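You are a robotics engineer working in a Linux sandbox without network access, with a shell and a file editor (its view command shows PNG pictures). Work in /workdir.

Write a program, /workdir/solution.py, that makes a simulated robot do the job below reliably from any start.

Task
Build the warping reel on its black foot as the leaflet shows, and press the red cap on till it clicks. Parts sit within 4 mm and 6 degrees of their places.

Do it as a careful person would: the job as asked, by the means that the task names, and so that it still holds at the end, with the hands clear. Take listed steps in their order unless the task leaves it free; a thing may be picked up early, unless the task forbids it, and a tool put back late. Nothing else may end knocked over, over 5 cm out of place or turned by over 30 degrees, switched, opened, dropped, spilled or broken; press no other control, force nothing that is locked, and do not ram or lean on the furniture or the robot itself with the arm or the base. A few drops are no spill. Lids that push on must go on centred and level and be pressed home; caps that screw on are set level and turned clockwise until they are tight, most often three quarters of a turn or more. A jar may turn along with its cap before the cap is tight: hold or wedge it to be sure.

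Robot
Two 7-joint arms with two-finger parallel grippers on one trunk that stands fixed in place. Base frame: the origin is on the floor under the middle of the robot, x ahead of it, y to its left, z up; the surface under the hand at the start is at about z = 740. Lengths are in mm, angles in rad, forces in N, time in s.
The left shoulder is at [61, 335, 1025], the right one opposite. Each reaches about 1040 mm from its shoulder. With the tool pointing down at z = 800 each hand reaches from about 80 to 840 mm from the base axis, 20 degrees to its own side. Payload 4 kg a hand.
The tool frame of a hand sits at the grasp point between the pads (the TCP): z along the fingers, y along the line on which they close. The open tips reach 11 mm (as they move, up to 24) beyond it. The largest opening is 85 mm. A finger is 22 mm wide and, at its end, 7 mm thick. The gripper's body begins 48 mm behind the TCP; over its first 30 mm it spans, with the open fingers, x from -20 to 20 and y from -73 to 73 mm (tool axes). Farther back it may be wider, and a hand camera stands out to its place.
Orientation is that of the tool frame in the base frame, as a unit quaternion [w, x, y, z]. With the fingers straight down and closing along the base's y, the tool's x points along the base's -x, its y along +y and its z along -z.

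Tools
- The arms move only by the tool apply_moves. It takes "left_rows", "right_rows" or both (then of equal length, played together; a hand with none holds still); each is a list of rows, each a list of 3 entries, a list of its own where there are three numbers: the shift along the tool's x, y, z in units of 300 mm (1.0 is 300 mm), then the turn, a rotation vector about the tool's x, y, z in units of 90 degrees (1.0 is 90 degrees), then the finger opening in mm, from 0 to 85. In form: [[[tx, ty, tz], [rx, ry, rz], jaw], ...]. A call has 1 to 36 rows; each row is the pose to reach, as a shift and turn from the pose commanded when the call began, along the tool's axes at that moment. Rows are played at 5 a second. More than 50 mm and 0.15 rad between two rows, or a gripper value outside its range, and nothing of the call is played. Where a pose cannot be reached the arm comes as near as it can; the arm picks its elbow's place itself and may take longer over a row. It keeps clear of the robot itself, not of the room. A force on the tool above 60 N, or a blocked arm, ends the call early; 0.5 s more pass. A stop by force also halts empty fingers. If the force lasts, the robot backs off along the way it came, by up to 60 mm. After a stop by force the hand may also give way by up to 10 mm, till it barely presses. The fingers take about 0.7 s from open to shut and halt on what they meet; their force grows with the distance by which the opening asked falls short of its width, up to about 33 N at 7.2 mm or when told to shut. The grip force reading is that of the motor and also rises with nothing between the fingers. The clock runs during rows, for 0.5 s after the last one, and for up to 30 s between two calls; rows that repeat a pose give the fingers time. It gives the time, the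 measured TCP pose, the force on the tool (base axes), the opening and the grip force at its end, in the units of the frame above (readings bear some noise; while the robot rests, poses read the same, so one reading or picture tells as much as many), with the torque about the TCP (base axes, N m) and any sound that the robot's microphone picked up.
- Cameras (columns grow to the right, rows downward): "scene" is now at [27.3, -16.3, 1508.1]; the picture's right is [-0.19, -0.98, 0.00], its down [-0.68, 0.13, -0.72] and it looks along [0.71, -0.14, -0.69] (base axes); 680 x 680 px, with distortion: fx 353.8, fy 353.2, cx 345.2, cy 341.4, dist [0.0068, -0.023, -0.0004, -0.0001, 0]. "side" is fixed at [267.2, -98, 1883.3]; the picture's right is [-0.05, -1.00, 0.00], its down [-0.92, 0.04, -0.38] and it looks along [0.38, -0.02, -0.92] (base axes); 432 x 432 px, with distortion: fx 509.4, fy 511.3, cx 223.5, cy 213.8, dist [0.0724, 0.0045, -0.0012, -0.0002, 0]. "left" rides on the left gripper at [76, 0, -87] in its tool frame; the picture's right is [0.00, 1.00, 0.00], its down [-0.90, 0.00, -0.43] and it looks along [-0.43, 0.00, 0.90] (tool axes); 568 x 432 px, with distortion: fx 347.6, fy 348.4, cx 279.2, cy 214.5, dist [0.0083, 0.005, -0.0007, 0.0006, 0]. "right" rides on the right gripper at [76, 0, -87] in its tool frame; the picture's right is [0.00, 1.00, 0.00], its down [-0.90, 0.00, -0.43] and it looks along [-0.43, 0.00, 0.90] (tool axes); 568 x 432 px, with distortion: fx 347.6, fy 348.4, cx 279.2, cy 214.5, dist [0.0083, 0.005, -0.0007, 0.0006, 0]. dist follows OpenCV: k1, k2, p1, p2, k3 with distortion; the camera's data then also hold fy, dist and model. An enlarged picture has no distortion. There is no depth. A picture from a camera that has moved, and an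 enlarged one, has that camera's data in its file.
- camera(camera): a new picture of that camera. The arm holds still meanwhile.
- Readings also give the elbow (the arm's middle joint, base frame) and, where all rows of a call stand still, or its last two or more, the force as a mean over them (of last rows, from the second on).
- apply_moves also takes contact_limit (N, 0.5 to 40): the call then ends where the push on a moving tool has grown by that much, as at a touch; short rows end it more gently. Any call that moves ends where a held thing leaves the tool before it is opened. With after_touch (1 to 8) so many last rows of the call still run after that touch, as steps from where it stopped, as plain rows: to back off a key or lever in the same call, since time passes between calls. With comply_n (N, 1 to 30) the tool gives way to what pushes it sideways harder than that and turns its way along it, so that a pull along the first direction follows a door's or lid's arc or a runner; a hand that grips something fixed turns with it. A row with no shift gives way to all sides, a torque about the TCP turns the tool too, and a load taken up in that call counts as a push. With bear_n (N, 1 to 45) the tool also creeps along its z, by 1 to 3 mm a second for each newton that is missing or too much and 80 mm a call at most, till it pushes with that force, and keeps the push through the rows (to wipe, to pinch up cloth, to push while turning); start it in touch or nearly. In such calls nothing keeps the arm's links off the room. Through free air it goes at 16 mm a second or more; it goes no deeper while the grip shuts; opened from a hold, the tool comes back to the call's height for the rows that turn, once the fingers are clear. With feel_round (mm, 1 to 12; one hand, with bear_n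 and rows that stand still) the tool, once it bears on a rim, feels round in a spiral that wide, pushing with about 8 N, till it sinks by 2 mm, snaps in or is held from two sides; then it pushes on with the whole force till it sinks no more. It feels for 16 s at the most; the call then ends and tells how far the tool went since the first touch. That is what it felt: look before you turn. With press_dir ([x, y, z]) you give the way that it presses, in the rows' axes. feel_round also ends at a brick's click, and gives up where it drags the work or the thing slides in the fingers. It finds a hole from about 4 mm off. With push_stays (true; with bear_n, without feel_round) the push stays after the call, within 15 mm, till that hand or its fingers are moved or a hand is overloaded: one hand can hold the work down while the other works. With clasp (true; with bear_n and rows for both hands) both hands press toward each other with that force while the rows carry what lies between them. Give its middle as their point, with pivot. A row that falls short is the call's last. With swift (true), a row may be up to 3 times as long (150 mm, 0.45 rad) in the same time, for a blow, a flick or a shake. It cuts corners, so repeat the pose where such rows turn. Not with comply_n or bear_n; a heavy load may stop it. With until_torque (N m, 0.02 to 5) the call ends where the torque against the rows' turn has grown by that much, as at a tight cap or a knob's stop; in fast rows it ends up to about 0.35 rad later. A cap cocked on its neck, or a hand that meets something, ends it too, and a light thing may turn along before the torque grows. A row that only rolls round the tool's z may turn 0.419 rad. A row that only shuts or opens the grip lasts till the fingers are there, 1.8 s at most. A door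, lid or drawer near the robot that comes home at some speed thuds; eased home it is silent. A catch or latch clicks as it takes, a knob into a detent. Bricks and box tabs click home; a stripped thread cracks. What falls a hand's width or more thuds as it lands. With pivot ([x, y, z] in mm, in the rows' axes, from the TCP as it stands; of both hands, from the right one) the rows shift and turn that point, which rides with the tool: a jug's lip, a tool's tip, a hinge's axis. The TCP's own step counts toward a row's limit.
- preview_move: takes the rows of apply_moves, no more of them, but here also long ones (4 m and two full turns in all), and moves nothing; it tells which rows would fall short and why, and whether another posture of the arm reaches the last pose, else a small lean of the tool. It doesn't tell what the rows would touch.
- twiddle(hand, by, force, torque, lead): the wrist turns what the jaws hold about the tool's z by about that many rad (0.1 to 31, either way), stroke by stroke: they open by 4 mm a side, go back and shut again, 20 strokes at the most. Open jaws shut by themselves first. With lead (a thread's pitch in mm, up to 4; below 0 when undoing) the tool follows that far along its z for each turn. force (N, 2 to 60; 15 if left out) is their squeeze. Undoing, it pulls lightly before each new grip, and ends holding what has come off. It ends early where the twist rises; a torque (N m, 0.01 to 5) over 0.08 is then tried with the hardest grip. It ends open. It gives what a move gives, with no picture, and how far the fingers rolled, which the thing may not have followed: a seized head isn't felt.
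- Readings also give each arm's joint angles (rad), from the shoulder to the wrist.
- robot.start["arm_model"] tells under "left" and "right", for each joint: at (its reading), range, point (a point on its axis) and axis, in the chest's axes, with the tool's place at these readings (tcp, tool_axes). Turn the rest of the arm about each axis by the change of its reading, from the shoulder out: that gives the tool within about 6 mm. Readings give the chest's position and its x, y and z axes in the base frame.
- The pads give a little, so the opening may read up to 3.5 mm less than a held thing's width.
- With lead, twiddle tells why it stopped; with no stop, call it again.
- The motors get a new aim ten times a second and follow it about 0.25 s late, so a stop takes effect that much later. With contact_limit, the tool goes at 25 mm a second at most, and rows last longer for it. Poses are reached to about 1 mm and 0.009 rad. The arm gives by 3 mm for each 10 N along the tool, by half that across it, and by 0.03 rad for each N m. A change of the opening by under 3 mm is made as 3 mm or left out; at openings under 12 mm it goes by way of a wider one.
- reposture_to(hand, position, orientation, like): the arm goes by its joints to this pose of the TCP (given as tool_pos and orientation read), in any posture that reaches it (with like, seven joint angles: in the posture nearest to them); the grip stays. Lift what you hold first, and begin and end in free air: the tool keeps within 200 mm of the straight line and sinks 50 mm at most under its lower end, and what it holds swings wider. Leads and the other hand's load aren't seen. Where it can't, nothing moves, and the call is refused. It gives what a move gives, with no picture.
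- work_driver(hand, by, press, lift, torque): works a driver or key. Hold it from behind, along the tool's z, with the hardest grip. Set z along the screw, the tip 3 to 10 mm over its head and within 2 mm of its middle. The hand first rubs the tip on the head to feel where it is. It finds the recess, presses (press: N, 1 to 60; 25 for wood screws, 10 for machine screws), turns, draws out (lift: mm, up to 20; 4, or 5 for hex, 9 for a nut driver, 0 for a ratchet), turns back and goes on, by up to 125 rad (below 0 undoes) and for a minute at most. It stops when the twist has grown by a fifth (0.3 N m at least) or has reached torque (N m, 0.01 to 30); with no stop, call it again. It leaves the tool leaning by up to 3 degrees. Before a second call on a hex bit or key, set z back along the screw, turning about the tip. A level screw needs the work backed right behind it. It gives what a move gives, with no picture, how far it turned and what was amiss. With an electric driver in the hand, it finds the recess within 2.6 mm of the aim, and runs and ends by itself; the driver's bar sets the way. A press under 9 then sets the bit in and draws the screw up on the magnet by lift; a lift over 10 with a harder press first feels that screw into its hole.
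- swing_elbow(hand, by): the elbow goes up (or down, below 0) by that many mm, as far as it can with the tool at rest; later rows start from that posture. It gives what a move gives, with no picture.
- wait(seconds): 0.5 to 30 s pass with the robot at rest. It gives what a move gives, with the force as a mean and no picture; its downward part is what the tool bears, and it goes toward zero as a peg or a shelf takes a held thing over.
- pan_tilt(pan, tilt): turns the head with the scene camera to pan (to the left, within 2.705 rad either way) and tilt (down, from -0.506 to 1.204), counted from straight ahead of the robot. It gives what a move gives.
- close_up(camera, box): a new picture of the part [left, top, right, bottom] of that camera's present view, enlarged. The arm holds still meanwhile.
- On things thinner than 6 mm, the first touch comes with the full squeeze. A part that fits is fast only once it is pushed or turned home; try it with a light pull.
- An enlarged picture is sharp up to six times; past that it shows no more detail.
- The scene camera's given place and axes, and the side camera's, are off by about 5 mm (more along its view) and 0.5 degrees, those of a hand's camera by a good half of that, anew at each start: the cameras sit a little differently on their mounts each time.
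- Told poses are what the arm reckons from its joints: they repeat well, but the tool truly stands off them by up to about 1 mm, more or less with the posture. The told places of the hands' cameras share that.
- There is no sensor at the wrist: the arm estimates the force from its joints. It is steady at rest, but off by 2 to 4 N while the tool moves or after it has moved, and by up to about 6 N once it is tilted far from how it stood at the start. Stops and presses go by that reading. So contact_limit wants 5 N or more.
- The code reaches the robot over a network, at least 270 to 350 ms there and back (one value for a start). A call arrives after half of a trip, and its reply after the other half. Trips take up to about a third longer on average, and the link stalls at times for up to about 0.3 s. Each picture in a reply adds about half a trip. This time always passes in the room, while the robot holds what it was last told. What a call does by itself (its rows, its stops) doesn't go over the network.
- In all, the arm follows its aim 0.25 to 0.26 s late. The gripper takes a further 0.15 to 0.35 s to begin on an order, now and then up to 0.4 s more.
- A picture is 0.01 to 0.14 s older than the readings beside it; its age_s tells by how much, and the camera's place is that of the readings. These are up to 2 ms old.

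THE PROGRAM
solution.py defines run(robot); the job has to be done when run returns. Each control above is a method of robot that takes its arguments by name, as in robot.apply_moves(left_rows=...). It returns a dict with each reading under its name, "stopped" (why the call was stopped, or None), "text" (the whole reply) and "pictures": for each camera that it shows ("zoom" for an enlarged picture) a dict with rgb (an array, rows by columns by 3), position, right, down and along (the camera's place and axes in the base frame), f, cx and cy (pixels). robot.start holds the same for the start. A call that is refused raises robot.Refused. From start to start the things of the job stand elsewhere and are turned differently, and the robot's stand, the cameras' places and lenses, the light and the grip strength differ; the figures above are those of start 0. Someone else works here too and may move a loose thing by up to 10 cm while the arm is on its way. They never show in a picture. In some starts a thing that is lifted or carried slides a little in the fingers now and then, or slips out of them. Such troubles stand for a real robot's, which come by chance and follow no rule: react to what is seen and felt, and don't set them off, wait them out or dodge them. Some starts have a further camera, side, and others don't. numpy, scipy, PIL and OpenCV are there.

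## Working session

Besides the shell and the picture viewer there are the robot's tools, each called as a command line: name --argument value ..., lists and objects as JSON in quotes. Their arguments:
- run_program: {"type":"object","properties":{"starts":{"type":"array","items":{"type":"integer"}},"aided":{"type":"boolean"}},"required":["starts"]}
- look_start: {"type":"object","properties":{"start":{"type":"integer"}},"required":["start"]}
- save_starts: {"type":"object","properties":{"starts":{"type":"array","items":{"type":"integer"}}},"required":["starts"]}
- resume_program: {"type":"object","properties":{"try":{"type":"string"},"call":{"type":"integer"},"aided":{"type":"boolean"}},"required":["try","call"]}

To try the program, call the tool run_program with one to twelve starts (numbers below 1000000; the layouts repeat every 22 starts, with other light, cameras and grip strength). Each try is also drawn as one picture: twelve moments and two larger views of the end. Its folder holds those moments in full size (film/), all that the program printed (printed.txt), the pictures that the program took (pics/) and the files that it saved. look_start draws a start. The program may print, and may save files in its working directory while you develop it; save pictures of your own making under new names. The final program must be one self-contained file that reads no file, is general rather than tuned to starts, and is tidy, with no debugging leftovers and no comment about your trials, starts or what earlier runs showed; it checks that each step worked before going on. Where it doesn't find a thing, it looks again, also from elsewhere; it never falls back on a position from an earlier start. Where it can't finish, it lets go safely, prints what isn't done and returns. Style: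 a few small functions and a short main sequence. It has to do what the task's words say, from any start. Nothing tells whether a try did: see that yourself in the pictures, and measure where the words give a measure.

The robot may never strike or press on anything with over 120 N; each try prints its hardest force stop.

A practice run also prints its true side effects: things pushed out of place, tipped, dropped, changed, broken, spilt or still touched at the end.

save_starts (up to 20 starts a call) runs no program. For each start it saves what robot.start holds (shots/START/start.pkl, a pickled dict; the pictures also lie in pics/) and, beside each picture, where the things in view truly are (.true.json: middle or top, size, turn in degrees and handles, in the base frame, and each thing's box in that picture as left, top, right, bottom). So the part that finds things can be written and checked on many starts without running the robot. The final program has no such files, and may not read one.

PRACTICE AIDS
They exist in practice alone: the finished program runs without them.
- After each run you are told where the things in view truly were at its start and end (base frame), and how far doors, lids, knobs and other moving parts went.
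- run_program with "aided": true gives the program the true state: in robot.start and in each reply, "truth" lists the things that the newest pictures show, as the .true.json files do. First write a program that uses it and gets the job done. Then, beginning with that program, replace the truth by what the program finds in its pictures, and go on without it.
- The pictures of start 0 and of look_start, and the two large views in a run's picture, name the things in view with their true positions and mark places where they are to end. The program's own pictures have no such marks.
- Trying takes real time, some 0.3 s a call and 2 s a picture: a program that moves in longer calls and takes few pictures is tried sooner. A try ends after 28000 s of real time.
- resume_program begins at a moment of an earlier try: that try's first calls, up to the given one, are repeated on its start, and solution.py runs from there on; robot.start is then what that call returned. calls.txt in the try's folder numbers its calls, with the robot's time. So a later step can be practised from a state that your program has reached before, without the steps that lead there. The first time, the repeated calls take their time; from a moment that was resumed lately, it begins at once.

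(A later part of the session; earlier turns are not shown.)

run_program --starts '[20,284,285,286,287,288]'

```text
start 20: the program ran to its end; ended at 693 s after 285 calls; force stops 0; side effects: none; picture: runs/043_start20/film.png
truly, at the start (base frame, mm): reel foot middle [651.0, -25.0, 841.0], turned -75.0 degrees; cross arm middle [660.0, 206.0, 755.0], turned 0.0 degrees; cross arm middle [660.0, 262.0, 755.0], turned 0.0 degrees; cross arm middle [660.0, 318.0, 755.0], turned 0.0 degrees; cross arm middle [660.0, 374.0, 755.0], turned 0.0 degrees; reel stave middle [660.0, -230.0, 824.0], turned -90.0 degrees; reel stave middle [660.0, -290.0, 824.0], turned -90.0 degrees; reel stave middle [718.0, -230.0, 824.0], turned -90.0 degrees; reel stave middle [718.0, -290.0, 824.0], turned -90.0 degrees; white bearing ring middle [602.0, -192.0, 750.0], turned 163.0 degrees; red end cap middle [707.0, -350.0, 749.0], turned 111.0 degrees; arm board middle [660.0, 290.0, 743.0], turned -90.0 degrees; stave rack middle [650.0, -260.0, 752.0], turned -90.0 degrees
truly, at the end (base frame, mm): reel foot middle [651.0, -25.0, 841.0], turned -75.0 degrees; cross arm middle [651.0, -25.0, 783.0], turned -64.0 degrees; cross arm middle [651.0, -25.0, 783.0], turned 25.0 degrees; cross arm middle [651.0, -25.0, 921.0], turned -64.0 degrees; cross arm middle [651.0, -25.0, 921.0], turned 25.0 degrees; reel stave middle [701.0, -128.0, 852.0], turned -79.0 degrees; reel stave middle [755.0, 23.0, 852.0], turned -72.0 degrees; reel stave middle [601.0, 78.0, 852.0], turned -75.0 degrees; reel stave middle [547.0, -73.0, 852.0], turned -97.0 degrees; white bearing ring middle [651.0, -25.0, 770.0], turned -151.0 degrees; red end cap middle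 [651.0, -25.0, 941.0], turned 83.0 degrees; blue towel middle [590.0, 566.0, 766.0], its own corners [[534.0, 480.0, 749.0], [567.0, 535.0, 741.0], [625.0, 650.0, 741.0], [530.0, 530.0, 754.0]], 16% lying open
ean [-0.0, -0.0] True 0.75
[576s #239] seat [650.1 -24.3 921. ] at [590.6, -20.9, 983.4] head 24 tilt 35 [1.41, 0.967, 1.283, 1.271, -0.483, 1.056, -0.798]
[586s #245] over: off [ 0.5  0.2 38.6]
[596s #247]    PRESS {'contact_limit': 16} [601.8 -46.7 954.3] [602.1 -47.2 953.7] [2.9, -3.1, 0.3] None
[604s #248]    PRESS {'contact_limit': 16} [601.8 -46.7 946.2] [601.1 -47.3 945.4] [1.0, 0.2, 1.0] None
[605s #249] lowered: True off [-0.3  0.7 -1.1] [2.8, 1.2, 0.0]
[609s #252]    seated? cross arm [649.7, -24.4, 921.2] yaw 25.0 lean [0.1, 0.1] DOWN 0.86 1.0
[611s #253] SAVED 9 built
[622s #256]    fit follow_foot foot [651.6, -26.4, 740.0] yaw 0.0 lean [-0.0, -0.0] True 0.71
[622s #256]    upright? True 1 [ 701. -130.] 0.73 lean [-8.4  1.4] 0.4 glint [1.11]
[622s #256]    upright? True 1 [602.  77.] 0.8 lean [-0.9 -0.4] 0.8 glint [1.1]
[622s #256]    upright? True 1 [756.  22.] 0.65 lean [-0.7 -1.1] 0.65 glint [1.1]
[622s #256]    upright? True 1 [547. -75.] 0.83 lean [-0.1 -0.3] 0.83 glint [1.09]
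[631s #260]    fit inspect rack [649.4, -261.8, 740.0] yaw -0.3 lean [0.0, -0.0] True 0.81
[631s #260] scan 2 cap sure
[631s #260]       cap [706.4, -352.5, 749.6] yaw 0.0 lean [0.1, 0.2] True 0.81
[631s #260]    CPU scan 3.5
[631s #260] TAKE cap [706.4, -352.5, 749.6] yaw 0.0 lean [0.1, 0.2] at [703.4, -357.9, 768.3] head 61 tilt 20
[642s #262]    fit take cap [707.5, -352.3, 749.5] yaw 0.0 lean [0.1, -0.1] True 0.75
[652s #267] took right 21.6 at [705.1, -358.2, 813.9] head 61 tilt 20 [-0.295, 0.951, -0.194, 1.194, -0.222, 0.902, 1.382]
[663s #269]    travel right [1.16, 1.22] 2 1.22 now 1.53 [0.635, 0.595, 0.298, 1.319, -0.246, 0.909, 0.227]
[663s #271] held cap [634.1, -37.8, 963.3] yaw -31.1 lean [-0.1, -0.2] moved [ 0.7 -1.1  0.2] [ 0.4  0.  -0. ] 0.65
[663s #271]    fit follow_foot foot [651.8, -26.7, 740.0] yaw -0.0 lean [0.0, 0.0] True 0.8
[663s #271]    fit measure_seat x [651.5, -26.7, 740.0] yaw 0.0 lean [0.0, 0.0] True 0.89
[663s #271] seat [651.5 -26.7 941. ] at [627.7, -39.8, 981.8] head 30 tilt 20 [0.635, 0.595, 0.298, 1.319, -0.246, 0.909, 0.227]
[673s #277] over: off [ 0.   0.2 18.6]
[676s #278] lowered: True off [-0.  -0.2  1.9] [-0.6, 0.5, 4.2]
[676s #279]    SOUND 'heard' snap ['heard: snap']
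[678s #279]    PRESS {'bear_n': 14} [645.1 -28.5 958. ] [644.9 -28.7 960.6] [-6.4, -0.9, 13.8] None
[680s #280]    PRESS {'bear_n': 2} [644.9 -28.7 960.6] [645.  -28.6 960.6] [-1.8, 1.4, 2.0] None
[685s #283] SAVED 10 built
[693s #285] END wall 1140 cpu 69

start 284: the program ran to its end; ended at 722 s after 312 calls; force stops 0; side effects: none; picture: runs/043_start284/film.png
truly, at the start (base frame, mm): reel foot middle [651.0, -25.0, 841.0], turned -75.0 degrees; cross arm middle [660.0, 206.0, 755.0], turned 0.0 degrees; cross arm middle [660.0, 262.0, 755.0], turned 0.0 degrees; cross arm middle [660.0, 318.0, 755.0], turned 0.0 degrees; cross arm middle [660.0, 374.0, 755.0], turned 0.0 degrees; reel stave middle [660.0, -230.0, 824.0], turned -90.0 degrees; reel stave middle [660.0, -290.0, 824.0], turned -90.0 degrees; reel stave middle [718.0, -230.0, 824.0], turned -90.0 degrees; reel stave middle [718.0, -290.0, 824.0], turned -90.0 degrees; white bearing ring middle [602.0, -192.0, 750.0], turned 163.0 degrees; red end cap middle [707.0, -350.0, 749.0], turned 111.0 degrees; arm board middle [660.0, 290.0, 743.0], turned -90.0 degrees
truly, at the end (base frame, mm): reel foot middle [651.0, -25.0, 841.0], turned -75.0 degrees; cross arm middle [651.0, -25.0, 783.0], turned -67.0 degrees; cross arm middle [651.0, -25.0, 783.0], turned 24.0 degrees; cross arm middle [651.0, -25.0, 921.0], turned -67.0 degrees; cross arm middle [651.0, -25.0, 921.0], turned 23.0 degrees; reel stave middle [696.0, -131.0, 852.0], turned -98.0 degrees; reel stave middle [756.0, 21.0, 852.0], turned -75.0 degrees; reel stave middle [607.0, 80.0, 852.0], turned -65.0 degrees; reel stave middle [546.0, -71.0, 852.0], turned -53.0 degrees; white bearing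 ring middle [651.0, -25.0, 770.0], turned -153.0 degrees; red end cap middle [651.0, -25.0, 941.0], turned 68.0 degrees; blue towel middle [590.0, 566.0, 766.0], its own corners [[534.0, 480.0, 749.0], [567.0, 535.0, 741.0], [625.0, 650.0, 741.0], [530.0, 530.0, 754.0]], 16% lying open
266] seat [650.8 -25.4 921. ] at [590.5, -17.0, 983.7] head 24 tilt 34 [1.403, 0.941, 1.255, 1.288, -0.466, 1.035, -0.785]
[617s #272] over: off [ 0.9  0.2 38.7]
[627s #274]    PRESS {'contact_limit': 16} [602.5 -46.3 954.4] [601.8 -47.  954. ] [0.7, 0.8, -0.8] None
[635s #275]    PRESS {'contact_limit': 16} [602.5 -46.3 946.2] [601.8 -46.4 945.3] [0.8, 0.8, 3.3] None
[636s #276] lowered: True off [-0.  -0.6 -0.5] [0.4, 0.8, 4.5]
[640s #279]    seated? cross arm [650.8, -25.9, 920.4] yaw 23.5 lean [0.4, 0.1] DOWN 0.87 1.0
[642s #280] SAVED 9 built
[652s #283]    fit follow_foot foot [650.7, -23.6, 740.0] yaw -0.0 lean [-0.0, 0.0] True 0.68
[652s #283]    upright? True 1 [ 696. -130.] 0.75 lean [-1.8  0.7] 0.75 glint [1.05]
[652s #283]    upright? True 1 [605.  83.] 0.79 lean [-1.5 -0.2] 0.78 glint [1.04]
[652s #283]    upright? True 1 [756.  22.] 0.61 lean [ 4.2 -0.4] 0.59 glint [1.05]
[652s #283]    upright? True 1 [545. -69.] 0.81 lean [-2.7  0.7] 0.83 glint [1.11]
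[661s #287]    fit inspect rack [650.1, -258.3, 740.0] yaw 0.1 lean [-0.0, 0.0] True 0.73
[661s #287] scan 2 cap sure
[661s #287]       cap [707.0, -348.9, 749.8] yaw -0.0 lean [0.3, 0.4] True 0.81
[661s #287]    CPU scan 3.6
[661s #287] TAKE cap [707.0, -348.9, 749.8] yaw -0.0 lean [0.3, 0.4] at [705.1, -354.8, 768.5] head 72 tilt 20
[673s #289]    fit take cap [706.2, -349.3, 750.1] yaw -0.0 lean [0.0, 0.1] True 0.71
[684s #295] took right 21.5 at [704.6, -355.8, 813.7] head 73 tilt 20 [-0.319, 1.009, -0.262, 1.08, -0.148, 1.033, 1.522]
[694s #297]    travel right [1.11, 1.17] 2 1.17 now 1.55 [0.62, 0.586, 0.269, 1.332, -0.237, 0.901, 0.225]
[694s #299] held cap [627.4, -33.7, 963.8] yaw -42.3 lean [-0.7, 0.3] moved [-1.9  1.  -0.1] [-0.2 -0.5  0. ] 0.68
[694s #299]    fit follow_foot foot [649.0, -23.3, 740.0] yaw -0.0 lean [-0.0, -0.0] True 0.8
[694s #299]    fit measure_seat x [650.0, -23.0, 740.0] yaw 0.0 lean [-0.0, 0.0] True 0.84
[694s #299] seat [650. -23. 941.] at [623.7, -38.1, 982.8] head 30 tilt 20 [0.62, 0.586, 0.269, 1.332, -0.237, 0.901, 0.225]
[703s #304] over: off [ 0.  -0.1 17.9]
[706s #305] lowered: True off [ 0.5 -0.   2.3] [-1.0, -4.0, 5.5]
[706s #306]    SOUND 'heard' snap ['heard: snap']
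[708s #306]    PRESS {'bear_n': 14} [646.4 -27.4 958.5] [646.3 -27.5 961.1] [-2.7, -3.9, 13.4] [-1.0, -0.5, -80.0]
[710s #307]    PRESS {'bear_n': 2} [646.3 -27.5 961.1] [646.4 -27.4 961.2] [1.2, -2.4, 3.0] [-1.0, -0.5, -80.0]
[714s #310] SAVED 10 built
[722s #312] END wall 1184 cpu 69

start 285: the program ran to its end; ended at 1147 s after 466 calls; force stops 0; side effects: none; picture: runs/043_start285/film.png
truly, at the start (base frame, mm): reel foot middle [586.0, -72.0, 841.0], turned 6.0 degrees; cross arm middle [603.0, 108.0, 755.0], turned -6.0 degrees; cross arm middle [610.0, 163.0, 755.0], turned -6.0 degrees; cross arm middle [616.0, 219.0, 755.0], turned -6.0 degrees; cross arm middle [622.0, 275.0, 755.0], turned -6.0 degrees; reel stave middle [616.0, -343.0, 824.0], turned -108.0 degrees; reel stave middle [598.0, -400.0, 824.0], turned -108.0 degrees; reel stave middle [671.0, -361.0, 824.0], turned -108.0 degrees; reel stave middle [653.0, -418.0, 824.0], turned -108.0 degrees; white bearing ring middle [540.0, -302.0, 750.0], turned 109.0 degrees; red end cap middle [693.0, -463.0, 751.0], turned -107.0 degrees; stave rack middle [597.0, -368.0, 752.0], turned -108.0 degrees; arm board middle [613.0, 191.0, 743.0], turned -96.0 degrees
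truly, at the end (base frame, mm): reel foot middle [586.0, -72.0, 841.0], turned 6.0 degrees; cross arm middle [586.0, -72.0, 783.0], turned -83.0 degrees; cross arm middle [586.0, -72.0, 783.0], turned 7.0 degrees; cross arm middle [586.0, -72.0, 921.0], turned -83.0 degrees; cross arm middle [586.0, -72.0, 921.0], turned 6.0 degrees; reel stave middle [600.0, -187.0, 852.0], turned -94.0 degrees; reel stave middle [701.0, -59.0, 852.0], turned -53.0 degrees; reel stave middle [572.0, 42.0, 852.0], turned -72.0 degrees; reel stave middle [472.0, -85.0, 852.0], turned -64.0 degrees; white bearing ring middle [587.0, -72.0, 770.0], turned 173.0 degrees; red end cap middle [586.0, -72.0, 941.0], turned -64.0 degrees; blue towel middle [540.0, 466.0, 766.0], its own corners [[484.0, 380.0, 749.0], [517.0, 435.0, 741.0], [575.0, 550.0, 741.0], [480.0, 430.0, 754.0]], 16% lying open; stave rack middle [597.0, -368.0, 752.0], turned -108.0 degrees
.5, 751.0] yaw 0.0 lean [0.0, 0.0] False 0.86
[1053s #426] scan 1 stave 
[1053s #426]       rack [594.5, -365.5, 740.0] yaw -18.1 lean [0.0, -0.0] False 0.81
[1062s #430]    fit inspect rack [594.5, -365.5, 740.0] yaw -18.1 lean [0.0, -0.0] False 0.0
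[1062s #430] scan 2 cap sure
[1062s #430]       cap [470.9, -199.5, 751.0] yaw 0.0 lean [0.0, 0.0] False 0.0
[1068s #432]    fit follow_foot foot [585.3, -70.8, 740.0] yaw 0.0 lean [-0.0, 0.0] True 0.73
[1068s #432]    upright? True 1 [ 599. -185.] 0.8 lean [-0.6  0.4] 0.71 glint [1.05]
[1068s #432]    upright? True 1 [572.  45.] 0.78 lean [-1.6 -0.2] 0.77 glint [1.04]
[1068s #432]    upright? True 1 [470. -83.] 0.81 lean [-2.1  0.4] 0.81 glint [1.01]
[1068s #432]    upright? True 1 [699. -59.] 0.63 lean [ 1.4 -0.2] 0.61 glint [1.1]
[1078s #436]    fit inspect rack [594.5, -365.5, 740.0] yaw -18.1 lean [0.0, -0.0] False 0.0
[1078s #436] scan 2 cap sure
[1078s #436]       cap [470.8, -201.9, 750.3] yaw 0.0 lean [0.2, 0.2] True 0.86
[1078s #436]    CPU scan 3.7
[1078s #436] TAKE cap [470.8, -201.9, 750.3] yaw 0.0 lean [0.2, 0.2] at [465.3, -198.7, 768.9] head -30 tilt 20
[1092s #438]    fit take cap [471.2, -201.5, 750.4] yaw 0.0 lean [0.1, 0.2] True 0.78
[1108s #448] took right 22.0 at [465.5, -198.5, 815.1] head -30 tilt 20 [0.469, 0.548, -0.075, 2.114, 0.873, 0.449, -1.834]
[1116s #449]    travel right [0.92, 1.05] 2 1.05 now 1.13 [-0.161, 0.607, -0.984, 1.58, 0.691, 0.927, -0.463]
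[1116s #451] held cap [565.9, -79.1, 965.5] yaw 59.7 lean [-0.2, -0.2] moved [ 0.1  1.3 -0.3] [ 0.3 -0.  -0. ] 0.69
[1116s #451]    fit follow_foot foot [585.4, -70.8, 740.0] yaw 0.0 lean [0.0, 0.0] True 0.84
[1116s #451]    fit measure_seat x [585.2, -71.0, 740.0] yaw 0.0 lean [0.0, 0.0] True 0.9
[1116s #451] seat [585.2 -71.  941. ] at [560.7, -83.3, 984.3] head 30 tilt 20 [-0.161, 0.607, -0.984, 1.58, 0.691, 0.927, -0.463]
[1125s #457] over: off [ 0.4  0.1 17.6]
[1125s #458]    stopped: stopped in row 10 (right hand): the force on the tool changed by as much as was asked; the commanded pose now 
[1128s #458]    held at [585.3 -71.  943.3] [-1.1, 0.8, -1.7]
[1128s #458] lowered: True off [ 0.1 -0.   2.3] [-1.1, 0.8, -1.7]
[1128s #459]    SOUND 'heard' snap ['heard: snap']
[1130s #459]    PRESS {'bear_n': 14} [580.1 -75.1 962.1] [579.7 -75.5 960.5] [-4.2, -1.6, 14.5] None
[1132s #460]    PRESS {'bear_n': 2} [579.7 -75.5 960.5] [580.  -75.4 960.6] [-2.4, 1.3, 1.8] None
[1137s #463] SAVED 10 built
[1146s #466] END wall 1959 cpu 137

start 286: the program ran to its end; ended at 748 s after 324 calls; force stops 0; side effects: none; picture: runs/043_start286/film.png
truly, at the start (base frame, mm): reel foot middle [694.0, -137.0, 841.0], turned -45.0 degrees; cross arm middle [712.0, 102.0, 755.0], turned 1.0 degrees; cross arm middle [711.0, 158.0, 755.0], turned 1.0 degrees; cross arm middle [710.0, 214.0, 755.0], turned 1.0 degrees; cross arm middle [709.0, 270.0, 755.0], turned 1.0 degrees; reel stave middle [710.0, -330.0, 824.0], turned -90.0 degrees; reel stave middle [710.0, -390.0, 824.0], turned -90.0 degrees; reel stave middle [768.0, -330.0, 824.0], turned -90.0 degrees; reel stave middle [768.0, -390.0, 824.0], turned -90.0 degrees; white bearing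 ring middle [624.0, -357.0, 750.0], turned 104.0 degrees; red end cap middle [585.0, -419.0, 752.0], turned -33.0 degrees; arm board middle [710.0, 186.0, 743.0], turned -89.0 degrees
truly, at the end (base frame, mm): reel foot middle [694.0, -137.0, 841.0], turned -45.0 degrees; cross arm middle [694.0, -137.0, 783.0], turned -80.0 degrees; cross arm middle [694.0, -137.0, 783.0], turned 9.0 degrees; cross arm middle [694.0, -137.0, 921.0], turned -80.0 degrees; cross arm middle [694.0, -137.0, 921.0], turned 10.0 degrees; reel stave middle [714.0, -250.0, 852.0], turned -89.0 degrees; reel stave middle [807.0, -118.0, 852.0], turned -69.0 degrees; reel stave middle [675.0, -24.0, 852.0], turned -61.0 degrees; reel stave middle [580.0, -156.0, 852.0], turned -70.0 degrees; white bearing ring middle [695.0, -137.0, 770.0], turned 150.0 degrees; red end cap middle [694.0, -137.0, 941.0], turned -13.0 degrees; blue towel middle [640.0, 467.0, 766.0], its own corners [[584.0, 380.0, 749.0], [617.0, 435.0, 741.0], [675.0, 550.0, 741.0], [580.0, 430.0, 754.0]], 16% lying open
contact_limit': 16} [ 641.8 -145.3  945.1] [ 641.4 -145.7  945.1] [0.3, 0.0, -3.3] None
[666s #284] lowered: True off [-0.3 -0.  -0.6] [0.3, -0.6, -2.9]
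[669s #287]    seated? cross arm [695.3, -136.8, 920.7] yaw 9.8 lean [0.2, -0.1] DOWN 0.88 1.0
[671s #288] SAVED 9 built
[680s #291]    fit follow_foot foot [695.5, -137.4, 740.0] yaw -0.0 lean [0.0, 0.0] True 0.55
[680s #291]    upright? True 1 [ 718. -250.] 0.77 lean [-12.2   4.7] 0.41 glint [1.08]
[680s #291]    upright? True 1 [673. -25.] 0.76 lean [-0.8  0.3] 0.76 glint [1.19]
[680s #291]    upright? True 1 [ 809. -119.] 0.58 lean [-2.7  0.4] 0.65 glint [1.06]
[680s #291]    upright? True 1 [ 581. -156.] 0.83 lean [-2.8  1.3] 0.84 glint [1.14]
[687s #295]    fit inspect rack [699.4, -360.4, 740.0] yaw 0.1 lean [-0.0, 0.0] True 0.84
[687s #295] scan 2 cap sure
[687s #295]       cap [583.7, -419.6, 752.4] yaw 179.9 lean [-18.7, 0.3] True 0.83
[687s #295]    CPU scan 4.1
[687s #295] TAKE cap [583.7, -419.6, 752.4] yaw 179.9 lean [-18.7, 0.3] at [571.7, -419.4, 768.0] head -1 tilt 39
[695s #297]    fit take cap [583.8, -419.7, 752.4] yaw -179.8 lean [-19.2, 0.1] True 0.77
[708s #305] took right 22.1 at [572.1, -418.7, 813.1] head -1 tilt 39 [-0.586, 0.71, -0.44, 2.243, -0.197, -0.433, 0.532]
[716s #306]    travel right [1.28, 1.29] 2 1.29 now 1.41 [0.583, 0.607, 0.489, 1.328, -0.349, 0.927, 0.202]
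[716s #308] held cap [673.7, -144.2, 966.3] yaw -164.3 lean [-1.5, 3.3] moved [-0.5 -1.2  0.4] [-3.2 -1.3 -0. ] 0.73
[716s #308]    fit follow_foot foot [693.5, -138.6, 740.0] yaw -0.0 lean [-0.0, -0.0] True 0.78
[716s #308]    fit measure_seat x [693.1, -138.4, 740.1] yaw 0.0 lean [-0.0, 0.0] True 0.81
[716s #308] seat [ 693.1 -138.4  941. ] at [667.9, -144.6, 984.0] head 15 tilt 20 [0.583, 0.607, 0.489, 1.328, -0.349, 0.927, 0.202]
[726s #314] over: off [-0.2  0.  18.2]
[729s #315] lowered: True off [ 0.1 -0.3  1.8] [-1.0, -0.7, 4.2]
[729s #316]    SOUND 'heard' snap ['heard: snap']
[731s #316]    PRESS {'bear_n': 14} [ 687.6 -139.8  957.3] [ 687.6 -139.7  959.3] [-5.0, -2.3, 12.6] None
[733s #317]    PRESS {'bear_n': 2} [ 687.6 -139.7  959.3] [ 687.7 -139.6  959.4] [-0.3, -0.8, 3.0] None
[737s #320] SAVED 10 built
[744s #322]    MISSED right [ 4.5 -0.3 -3.7] [-0.6 -0.5 -0.5] [0.15, 0.113, 0.846, 1.845, -0.138, 0.974, 0.232] at [400.0, -560.0, 1030.0] head -30 tilt 15 20
[744s #323]    travel right [1.32, 1.54] 2 1.54 now 1.59 [0.145, 0.101, 0.848, 1.874, -0.152, 0.946, 0.237]
[748s #324] END wall 1158 cpu 79

start 287: the program ran to its end; ended at 191 s after 66 calls; force stops 0; side effects: wr base is still touched; picture: runs/043_start287/film.png
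truly, at the start (base frame, mm): reel foot middle [621.0, -50.0, 841.0], turned -62.0 degrees; cross arm middle [605.0, 145.0, 755.0], turned 5.0 degrees; cross arm middle [600.0, 200.0, 755.0], turned 5.0 degrees; cross arm middle [595.0, 256.0, 755.0], turned 5.0 degrees; cross arm middle [590.0, 312.0, 755.0], turned 5.0 degrees; reel stave middle [632.0, -290.0, 824.0], turned -94.0 degrees; reel stave middle [628.0, -350.0, 824.0], turned -94.0 degrees; reel stave middle [690.0, -294.0, 824.0], turned -94.0 degrees; reel stave middle [686.0, -354.0, 824.0], turned -94.0 degrees; white bearing ring middle [514.0, -403.0, 748.0], turned -29.0 degrees; red end cap middle [567.0, -339.0, 755.0], turned 73.0 degrees; stave rack middle [620.0, -320.0, 752.0], turned -94.0 degrees; arm board middle [597.0, 228.0, 743.0], turned -85.0 degrees; blue towel middle [540.0, 516.0, 766.0], its own corners [[484.0, 430.0, 749.0], [517.0, 485.0, 741.0], [575.0, 600.0, 741.0], [480.0, 480.0, 754.0]], 16% lying open
truly, at the end (base frame, mm): reel foot middle [395.0, -556.0, 967.0], turned -110.0 degrees; cross arm middle [605.0, 145.0, 755.0], turned 5.0 degrees; cross arm middle [600.0, 200.0, 755.0], turned 5.0 degrees; cross arm middle [595.0, 256.0, 755.0], turned 5.0 degrees; cross arm middle [590.0, 312.0, 755.0], turned 5.0 degrees; reel stave middle [632.0, -290.0, 824.0], turned -94.0 degrees; reel stave middle [628.0, -350.0, 824.0], turned -94.0 degrees; reel stave middle [690.0, -294.0, 824.0], turned -94.0 degrees; reel stave middle [686.0, -354.0, 824.0], turned -94.0 degrees; white bearing ring middle [395.0, -557.0, 896.0], turned 16.0 degrees; red end cap middle [567.0, -339.0, 755.0], turned 73.0 degrees; blue towel middle [540.0, 516.0, 766.0], its own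 corners [[484.0, 430.0, 749.0], [517.0, 485.0, 741.0], [575.0, 600.0, 741.0], [480.0, 480.0, 754.0]], 16% lying open; stave rack middle [620.0, -320.0, 752.0], turned -94.0 degrees
703, -0.888, 0.227]
[130s #35]    fit take bearing ring [514.4, -403.3, 748.1] yaw -89.6 lean [-1.2, -9.0] True 0.94
[146s #45] took right 53.1 at [510.7, -398.1, 810.7] head -68 tilt 47 [0.314, 0.784, -0.075, 2.1, -1.703, -0.887, 0.234]
[153s #46]    travel right [0.94, 1.08] 2 1.08 now 1.66 [0.606, 0.372, -0.068, 2.199, -0.808, -0.494, 0.522]
[153s #48] held bearing ring [567.4, -65.9, 959.7] yaw -6.8 lean [-0.3, 0.0] moved [-0.2 -1.1 -0.2] [ 0.1 -0.2  0. ] 0.93
[153s #48]    fit follow_foot foot [622.3, -49.9, 740.0] yaw 0.0 lean [-0.0, -0.0] True 0.62
[153s #48]    fit measure_seat x [621.8, -49.9, 740.0] yaw -0.0 lean [0.0, -0.0] True 0.63
[153s #48] seat [621.8 -49.9 770. ] at [559.5, -66.9, 976.8] head 15 tilt 55 [0.606, 0.372, -0.068, 2.199, -0.808, -0.494, 0.522]
[162s #53] over: off [-2.000e-01 -1.000e-01  1.842e+02]
[169s #56]    stopped: stopped in row 4 (right hand): the held thing left the tool; the commanded pose is now the measured one
[169s #56]    SOUND 'heard' thud ['heard: thud']
[170s #56] TROUBLE the bearing ring slipped out of the fingers
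[170s #56] lowered: None off None [2.1, 2.6, 0.6]
[171s #57] SAVED 0 built
the bearing ring slipped out of the fingers
[181s #58]    travel right [-0.33, -0.15, -0.14] 4 0.87 now 1.48 [-1.477, 0.194, -1.009, 1.829, 0.209, 0.953, -0.127]
[186s #60]    fit follow_foot foot [622.3, -49.9, 740.0] yaw 0.0 lean [0.0, 0.0] False 0.05
[186s #60] TROUBLE the foot is not where it was
the foot is not where it was
[186s #61]    fit follow_foot foot [622.3, -49.9, 740.0] yaw 0.0 lean [0.0, 0.0] False 0.06
[186s #61] TROUBLE the foot is not where it was
the foot is not where it was
[186s #62]    fit follow_foot foot [622.3, -49.9, 740.0] yaw 0.0 lean [0.0, 0.0] False 0.06
[186s #62] TROUBLE the foot is not where it was
the foot is not where it was
[186s #63]    fit follow_foot foot [622.3, -49.9, 740.0] yaw 0.0 lean [0.0, 0.0] False 0.06
[186s #63] TROUBLE the foot is not where it was
the foot is not where it was
[186s #64]    fit follow_foot foot [622.3, -49.9, 740.0] yaw 0.0 lean [0.0, 0.0] False 0.05
[186s #64] TROUBLE the foot is not where it was
the foot is not where it was
[186s #65]    fit follow_foot foot [622.3, -49.9, 740.0] yaw 0.0 lean [0.0, 0.0] False 0.06
[186s #65] TROUBLE the foot is not where it was
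the foot is not where it was
[186s #66]    fit follow_foot foot [622.3, -49.9, 740.0] yaw 0.0 lean [0.0, 0.0] False 0.05
[186s #66] TROUBLE the foot is not where it was
[186s #66] END wall 265 cpu 25

start 288: the program ran to its end; ended at 775 s after 338 calls; force stops 0; side effects: none; picture: runs/043_start288/film.png
truly, at the start (base frame, mm): reel foot middle [649.0, -177.0, 841.0], turned -119.0 degrees; cross arm middle [701.0, 39.0, 755.0], turned 174.0 degrees; cross arm middle [711.0, 110.0, 755.0], turned -4.0 degrees; cross arm middle [715.0, 166.0, 755.0], turned -4.0 degrees; cross arm middle [718.0, 222.0, 755.0], turned -4.0 degrees; reel stave middle [714.0, -377.0, 824.0], turned -102.0 degrees; reel stave middle [702.0, -436.0, 824.0], turned -102.0 degrees; reel stave middle [771.0, -389.0, 824.0], turned -102.0 degrees; reel stave middle [759.0, -448.0, 824.0], turned -102.0 degrees; white bearing ring middle [638.0, -353.0, 750.0], turned -102.0 degrees; red end cap middle [596.0, -402.0, 755.0], turned -25.0 degrees; stave rack middle [698.0, -405.0, 752.0], turned -102.0 degrees
truly, at the end (base frame, mm): reel foot middle [649.0, -177.0, 841.0], turned -119.0 degrees; cross arm middle [649.0, -178.0, 783.0], turned 94.0 degrees; cross arm middle [649.0, -178.0, 783.0], turned 4.0 degrees; cross arm middle [649.0, -177.0, 921.0], turned -86.0 degrees; cross arm middle [649.0, -177.0, 921.0], turned 4.0 degrees; reel stave middle [657.0, -292.0, 852.0], turned -97.0 degrees; reel stave middle [764.0, -169.0, 852.0], turned -120.0 degrees; reel stave middle [641.0, -63.0, 852.0], turned -75.0 degrees; reel stave middle [534.0, -186.0, 852.0], turned -83.0 degrees; white bearing ring middle [649.0, -177.0, 770.0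], turned -136.0 degrees; red end cap middle [649.0, -177.0, 941.0], turned -9.0 degrees; blue towel middle [640.0, 417.0, 766.0], its own corners [[584.0, 330.0, 749.0], [617.0, 385.0, 741.0], [675.0, 500.0, 741.0], [580.0, 380.0, 754.0]], 16% lying open
985.1] head 5 tilt 35 [1.082, 0.976, 0.307, 0.677, 0.279, 1.189, -1.096]
[684s #303] over: off [-0.   0.5 38.5]
[695s #305]    PRESS {'contact_limit': 16} [ 595.6 -180.4  953.9] [ 596.2 -181.   953.3] [-0.2, 2.1, 0.3] None
[702s #306]    PRESS {'contact_limit': 16} [ 595.6 -180.4  946.1] [ 596.3 -180.6  945.8] [-0.3, 0.3, -0.9] None
[704s #307] lowered: True off [-0.3 -0.8  0.1] [0.6, 0.5, 3.5]
[707s #310]    seated? cross arm [649.8, -177.5, 921.5] yaw 4.0 lean [0.5, -0.2] DOWN 0.87 1.0
[709s #311] SAVED 9 built
[719s #314]    fit follow_foot foot [647.6, -176.1, 740.0] yaw -0.0 lean [0.0, -0.0] True 0.7
[719s #314]    upright? True 1 [ 655. -292.] 0.77 lean [-1.1  0.6] 0.74 glint [1.06]
[719s #314]    upright? True 1 [640. -61.] 0.8 lean [-3.5  0.2] 0.77 glint [1.18]
[719s #314]    upright? True 1 [ 762. -167.] 0.87 lean [12.7 -2.9] 0.57 glint [1.02]
[719s #314]    upright? True 1 [ 533. -184.] 0.83 lean [-5.7  1.7] 0.54 glint [1.16]
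[727s #318]    fit inspect rack [698.0, -402.9, 740.0] yaw -11.7 lean [-0.0, 0.0] True 0.84
[727s #318] scan 2 cap sure
[727s #318]       cap [594.7, -399.6, 756.7] yaw -180.0 lean [-0.0, 0.2] True 0.76
[727s #318]    CPU scan 4.0
[727s #318] TAKE cap [594.7, -399.6, 756.7] yaw -180.0 lean [-0.0, 0.2] at [588.3, -399.5, 775.3] head -1 tilt 20
[734s #320]    fit take cap [594.7, -399.8, 756.3] yaw -180.0 lean [-0.2, 0.0] True 0.72
[745s #326] took right 21.9 at [587.6, -399.7, 820.1] head -1 tilt 20 [-0.124, 0.62, 0.058, 1.909, -0.321, 0.274, 0.442]
[753s #327]    travel right [1.48, 1.44] 2 1.48 now 1.59 [0.414, 0.456, 0.244, 1.546, -0.173, 0.805, 0.15]
[753s #329] held cap [626.1, -181.3, 964.2] yaw -163.9 lean [-0.4, 1.0] moved [ 0.4  0.4 -0.6] [-0.9 -0.4 -0. ] 0.69
[753s #329]    fit follow_foot foot [648.5, -176.4, 740.0] yaw 0.0 lean [0.0, 0.0] True 0.82
[753s #329]    fit measure_seat x [648.5, -176.4, 740.0] yaw -0.0 lean [-0.0, -0.0] True 0.87
[753s #329] seat [ 648.5 -176.4  941. ] at [619.3, -183.4, 983.4] head 15 tilt 20 [0.414, 0.456, 0.244, 1.546, -0.173, 0.805, 0.15]
[757s #330] over: off [ 0.1  0.1 18. ]
[759s #331] lowered: True off [ 0.3 -0.1  1.9] [-2.7, -0.6, 3.7]
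[759s #332]    SOUND 'heard' snap ['heard: snap']
[761s #332]    PRESS {'bear_n': 14} [ 641.7 -178.9  958.7] [ 641.5 -179.   960.6] [-6.0, -1.8, 14.0] [-0.6, 0.2, -80.2]
[763s #333]    PRESS {'bear_n': 2} [ 641.5 -179.   960.6] [ 641.6 -178.9  960.7] [-1.7, -0.8, 2.3] [-0.6, 0.2, -80.2]
[768s #336] SAVED 10 built
[775s #338] END wall 1268 cpu 74
```

View /workdir/runs/043_start287/film.png

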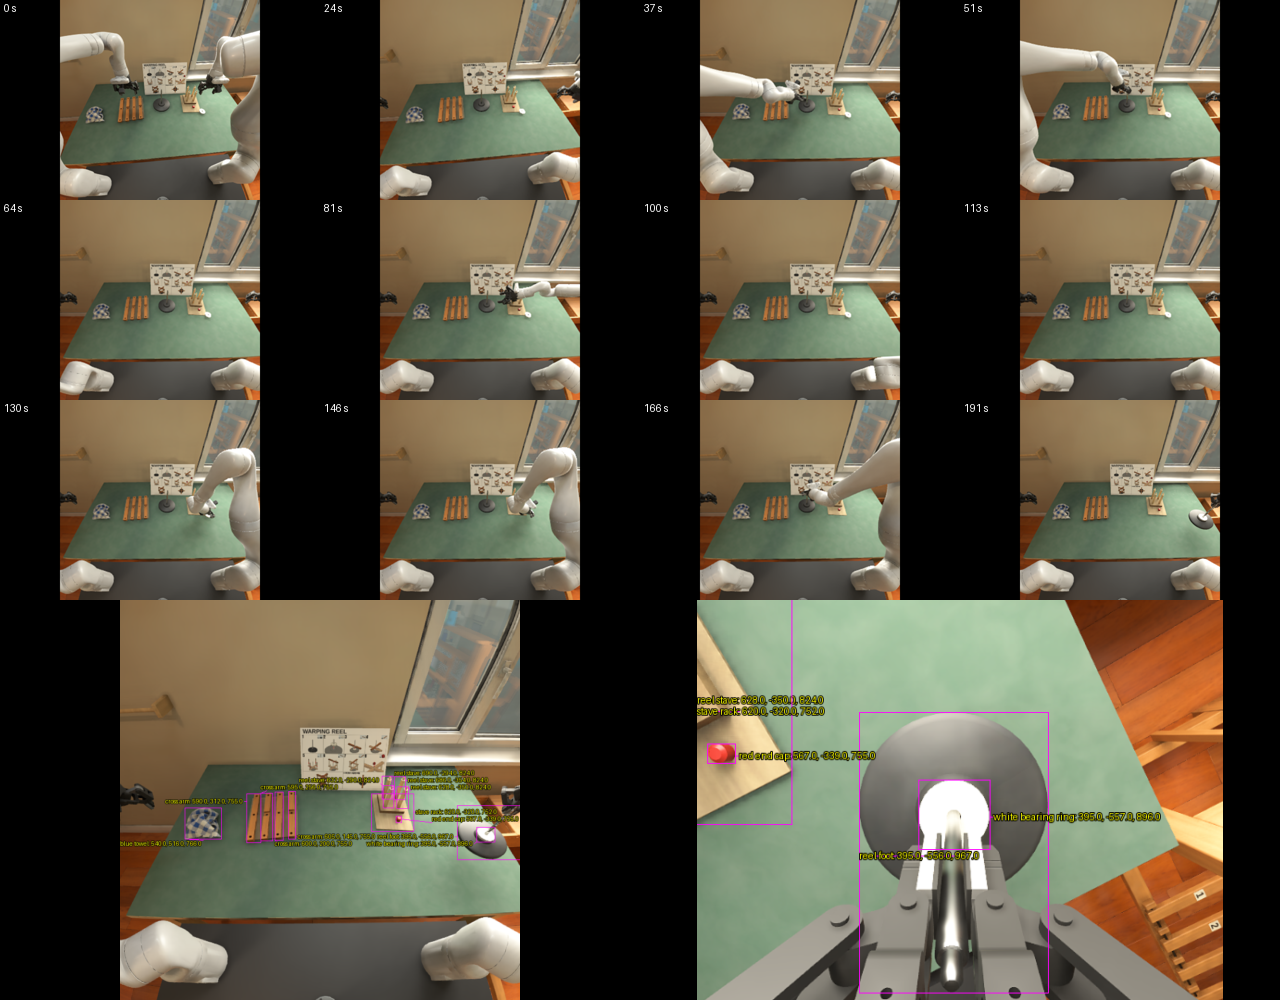

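```bash
cd /workdir && sed -n 44,62p runs/043_start287/calls.txt | cut -c1-420; grep -n "TROUBLE" runs/043_start*/printed.txt | cut -c1-150
```

```text
44 144.2 s apply_moves
45 146.1 s apply_moves
46 153.4 s apply_moves
47 153.7 s camera
48 154.2 s close_up
49 156.9 s apply_moves
50 158.1 s apply_moves
51 159.4 s apply_moves
52 160.7 s apply_moves
53 162.1 s apply_moves
54 166.5 s apply_moves
55 168.6 s apply_moves
56 170.0 s apply_moves
57 171.3 s wait
58 181.4 s apply_moves
59 185.9 s reposture_to
60 186.2 s close_up
61 186.9 s close_up
62 187.7 s close_up
runs/043_start285/printed.txt:49:[152s #41] TROUBLE there is no free way for the right hand
runs/043_start285/printed.txt:54:[152s #41] TROUBLE there is no free way for the right hand
runs/043_start285/printed.txt:59:[152s #41] TROUBLE there is no free way for the right hand
runs/043_start285/printed.txt:211:[652s #251] TROUBLE the stave is not where it was
runs/043_start285/printed.txt:234:[673s #259] TROUBLE the stave is not where it was
runs/043_start285/printed.txt:309:[862s #343] TROUBLE the cross arm doesn't go home
runs/043_start285/printed.txt:354:[1015s #412] TROUBLE the cap doesn't go home
runs/043_start285/printed.txt:356:[1015s #412] TROUBLE the cap can't be brought to its seat with this grip
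runs/043_start285/printed.txt:358:[1015s #412] TROUBLE the cap can't be brought to its seat with this grip
runs/043_start286/printed.txt:45:[111s #36] TROUBLE the bearing ring is not where it was
runs/043_start287/printed.txt:58:[170s #56] TROUBLE the bearing ring slipped out of the fingers
runs/043_start287/printed.txt:64:[186s #60] TROUBLE the foot is not where it was
runs/043_start287/printed.txt:67:[186s #61] TROUBLE the foot is not where it was
runs/043_start287/printed.txt:70:[186s #62] TROUBLE the foot is not where it was
runs/043_start287/printed.txt:73:[186s #63] TROUBLE the foot is not where it was
runs/043_start287/printed.txt:76:[186s #64] TROUBLE the foot is not where it was
runs/043_start287/printed.txt:79:[186s #65] TROUBLE the foot is not where it was
runs/043_start287/printed.txt:82:[186s #66] TROUBLE the foot is not where it was
runs/043_start288/printed.txt:137:[468s #193] TROUBLE the stave doesn't sit right
```

```bash
cd /workdir && sed -n 38,85p runs/043_start285/printed.txt | cut -c1-190; echo ...; sed -n 196,250p runs/043_start285/printed.txt | cut -c1-190
```

```text
[117s #29]       stave [656.9, -364.9, 823.6] yaw -18.2 lean [-0.2, 0.6] False 0.63
[117s #29]       rack [582.9, -373.0, 740.0] yaw -18.2 lean [0.0, -0.0] False 0.8
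[124s #30] SAVED 0 built
[130s #34]    fit inspect rack [596.6, -367.5, 740.0] yaw -17.9 lean [0.0, -0.0] True 0.89
[130s #34] scan 2 bearing ring sure
[130s #34]       bearing ring [538.9, -301.4, 750.8] yaw 0.0 lean [-0.4, -0.0] True 0.88
[130s #34] TAKE bearing ring [538.9, -301.4, 750.8] yaw 0.0 lean [-0.4, -0.0] at [533.8, -307.7, 767.9] head 51 tilt 55
[142s #35]    travel right [0.05, 0.02, 0.02] 11 0.42 now 0.71 [1.899, -1.255, 2.103, 2.175, -0.075, 0.033, 1.698]
[142s #36]    fit take bearing ring [538.8, -301.7, 751.1] yaw 0.0 lean [-0.3, -0.2] True 0.95
[152s #41] took right 54.0 at [533.6, -307.8, 813.3] head 51 tilt 55 [1.892, -1.251, 2.094, 2.176, -0.056, 0.04, 1.67]
[152s #41] NOD False at [533.6, -307.8, 813.3] head 51 tilt 55 [1.892, -1.251, 2.094, 2.176, -0.056, 0.04, 1.67]
[152s #41] TROUBLE there is no free way for the right hand
[152s #41]    CPU travel 7.3
[152s #41]    travel right [0.68, -1.09, -0.34] 55 0.68 now 0.71 [1.892, -1.251, 2.094, 2.176, -0.056, 0.04, 1.67]
there is no free way for the right hand
[152s #41] NOD False at [533.6, -307.8, 813.3] head 51 tilt 55 [1.892, -1.251, 2.094, 2.176, -0.056, 0.04, 1.67]
[152s #41] TROUBLE there is no free way for the right hand
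[152s #41]    CPU travel 8.7
[152s #41]    travel right [-0.46, -1.83, -0.51] 54 -0.25 now 0.71 [1.892, -1.251, 2.094, 2.176, -0.056, 0.04, 1.67]
there is no free way for the right hand
[152s #41] NOD False at [533.6, -307.8, 813.3] head 51 tilt 55 [1.892, -1.251, 2.094, 2.176, -0.056, 0.04, 1.67]
[152s #41] TROUBLE there is no free way for the right hand
[152s #41]    CPU travel 6.6
[152s #41]    travel right [-0.82, -0.24, -1.3] 54 -0.24 now 0.71 [1.892, -1.251, 2.094, 2.176, -0.056, 0.04, 1.67]
there is no free way for the right hand
[177s #42]    travel right [0.68, 0.68] 2 0.68 now 0.73 [2.086, -1.292, 2.164, 2.149, -0.009, 0.227, 1.819]
[177s #43] held bearing ring [469.0, -198.9, 768.8] yaw 23.8 lean [0.4, -0.9] moved [-1.4  0.9 -0.1] [ 0.8  0.3 -0. ] 0.93
[185s #50]    stopped: stopped in row 18 (right hand): the force on the tool changed by as much as was asked; the commanded pose now 
[190s #50]    held at [ 470.8 -200.   745.2] [-2.1, 0.9, -0.8]
[205s #55]    fit follow_foot foot [585.2, -70.9, 740.0] yaw 0.0 lean [0.0, 0.0] True 0.7
[205s #55] scan 1 cross arm 
[205s #55]       cross arm [609.4, 161.7, 755.0] yaw -6.7 lean [-0.0, -0.0] DOWN False 0.85
[205s #55]       cross arm [621.9, 271.9, 755.0] yaw -6.8 lean [-0.0, 0.0] DOWN False 0.84
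[205s #55]       cross arm [603.0, 106.7, 755.0] yaw -6.6 lean [0.0, 0.0] False 0.78
[205s #55]       cross arm [615.7, 216.6, 755.0] yaw -6.7 lean [0.0, -0.0] False 0.77
[205s #55]    CPU scan 2.8
[205s #55]    CPU find_rack 1.6
[205s #55]    seated? bearing ring [581.5, -71.1, 767.5] yaw 0.0 lean [-0.0, 0.7] 0.68 0.0
[205s #55] scan 1 bearing ring 
[205s #55]       bearing ring [471.6, -199.0, 744.0] yaw -0.0 lean [-0.0, 0.0] False 0.92
[205s #55] scan 1 cap 
[205s #55] scan 1 stave 
[205s #55]       stave [595.7, -396.1, 823.8] yaw -18.2 lean [0.2, 0.3] False 0.66
[205s #55]       stave [650.5, -414.4, 823.7] yaw -18.2 lean [0.1, 0.7] False 0.64
[205s #55]       stave [613.9, -339.6, 823.8] yaw -18.2 lean [0.2, 0.0] False 0.63
[205s #55]       stave [668.9, -357.7, 823.6] yaw -18.2 lean [-0.2, 0.6] False 0.64
[205s #55]       rack [594.9, -365.7, 740.0] yaw -18.2 lean [0.0, -0.0] False 0.8
[219s #59]    fit inspect rack [594.9, -365.7, 740.0] yaw -18.2 lean [0.0, -0.0] False 0.0
...
[624s #237] over: off [ 0.2 -0.3 24.3]
[627s #238] lowered: True off [ 0.1  0.2 -0.2] [0.7, 1.0, -2.0]
[630s #241]    seated? stave [470.4, -80.8, 853.0] yaw 1.3 lean [0.3, 0.0] 0.82 0.98
[632s #242] SAVED 7 built
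[640s #245]    fit follow_foot foot [585.3, -70.7, 740.0] yaw 0.0 lean [-0.0, 0.0] True 0.73
[640s #245]    upright? True 1 [ 594. -186.] 0.76 lean [-0.2  0.2] 0.76 glint False
[640s #245]    upright? True 1 [576.  45.] 0.8 lean [-0.1 -0. ] 0.8 glint False
[640s #245]    upright? False 1 [700. -62.] 0.23 lean [-8.   6.3] 0.73 glint False
[648s #249]    upright? False 2 [700. -62.] 0.32 lean [-8.1  7.2] 0.79 glint False
[648s #249]    seated? stave [691.0, -55.1, 853.8] yaw 0.7 lean [-8.5, 8.0] 0.8 0.97
[648s #249] scan 2 stave sure
[648s #249]       stave [691.0, -55.1, 853.8] yaw 0.7 lean [-8.5, 8.0] True 0.8
[648s #249]       rack [596.3, -367.4, 740.0] yaw -17.9 lean [0.0, -0.0] False 0.84
[648s #249] TAKE stave [691.0, -55.1, 853.8] yaw 0.7 lean [-8.5, 8.0] at [681.1, -49.0, 901.8] head 16 tilt 35
[652s #251]    fit take stave [691.0, -55.1, 853.8] yaw 0.7 lean [-8.5, 8.0] False 0.33
[652s #251] TROUBLE the stave is not where it was
[652s #251] took right 30.4 at [680.6, -48.6, 976.3] head 16 tilt 35 [0.541, 0.609, -0.021, 1.422, 0.524, 0.632, -0.567]
the stave is not where it was
[658s #252]    travel right [1.49, 1.57] 2 1.57 now 1.67 [-0.356, 0.089, 0.286, 1.854, -0.066, 0.944, 0.148]
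[658s #253]    fit follow_foot foot [584.8, -71.0, 740.0] yaw 0.0 lean [0.0, 0.0] True 0.65
[658s #253] scan 1 cross arm 
[658s #253]       cross arm [622.0, 271.8, 755.0] yaw -6.8 lean [-0.0, 0.0] DOWN False 0.84
[658s #253]       cross arm [615.7, 216.6, 755.0] yaw -6.7 lean [0.0, -0.0] False 0.77
[658s #253]    CPU scan 2.1
[658s #253] scan 1 bearing ring 
[658s #253] scan 1 cap 
[658s #253]       cap [688.0, -458.4, 751.0] yaw 0.0 lean [0.0, 0.0] False 0.74
[658s #253]    seated? stave [690.4, -53.3, 851.1] yaw 0.5 lean [-8.6, 6.1] 0.59 0.99
[658s #253] scan 1 stave 
[658s #253]       stave [690.4, -53.3, 851.1] yaw 0.5 lean [-8.6, 6.1] False 0.59
[658s #253]       rack [594.5, -365.5, 740.0] yaw -18.1 lean [0.0, -0.0] False 0.81
[670s #257]    fit inspect rack [595.7, -367.8, 740.0] yaw -17.9 lean [0.0, -0.0] True 0.84
[670s #257]    seated? stave [690.8, -55.3, 853.6] yaw 0.7 lean [-8.4, 8.1] 0.79 0.98
[670s #257] scan 2 stave sure
[670s #257]       stave [690.8, -55.3, 853.6] yaw 0.7 lean [-8.4, 8.1] True 0.79
[670s #257]       rack [595.7, -367.8, 740.0] yaw -17.9 lean [0.0, -0.0] False 0.84
[670s #257] TAKE stave [690.8, -55.3, 853.6] yaw 0.7 lean [-8.4, 8.1] at [681.7, -50.4, 901.9] head 46 tilt 30
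[673s #259]    fit take stave [690.8, -55.3, 853.6] yaw 0.7 lean [-8.4, 8.1] False 0.31
[673s #259] TROUBLE the stave is not where it was
[673s #259] took right 30.4 at [681.2, -50.5, 976.9] head 46 tilt 30 [0.3, 0.616, -0.202, 1.372, 0.192, 0.646, 0.297]
the stave is not where it was
[679s #260]    travel right [1.46, 1.46] 2 1.46 now 1.67 [-0.339, 0.087, 0.298, 1.854, -0.063, 0.949, 0.141]
[679s #261]    fit follow_foot foot [584.6, -71.1, 740.0] yaw 0.0 lean [0.0, 0.0] True 0.65
[679s #261] scan 1 cross arm 
[679s #261]       cross arm [621.8, 271.9, 755.0] yaw -6.8 lean [-0.0, 0.0] DOWN False 0.84
[679s #261]       cross arm [615.3, 216.7, 755.0] yaw -6.7 lean [0.0, -0.0] False 0.78
[679s #261]    CPU scan 2.1
[679s #261] scan 1 bearing ring 
[679s #261] scan 1 cap 
[679s #261]       cap [687.7, -458.6, 751.0] yaw 0.0 lean [0.0, 0.0] False 0.75
[679s #261]    seated? stave [691.6, -53.4, 850.5] yaw 0.4 lean [-8.4, 6.1] 0.59 1.0
[679s #261] scan 1 stave 
[679s #261]       stave [691.6, -53.4, 850.5] yaw 0.4 lean [-8.4, 6.1] False 0.59
[679s #261]       rack [594.4, -365.3, 740.0] yaw -18.2 lean [0.0, -0.0] False 0.81
[691s #265]    fit inspect rack [595.6, -367.8, 740.0] yaw -17.9 lean [0.0, -0.0] True 0.89
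```

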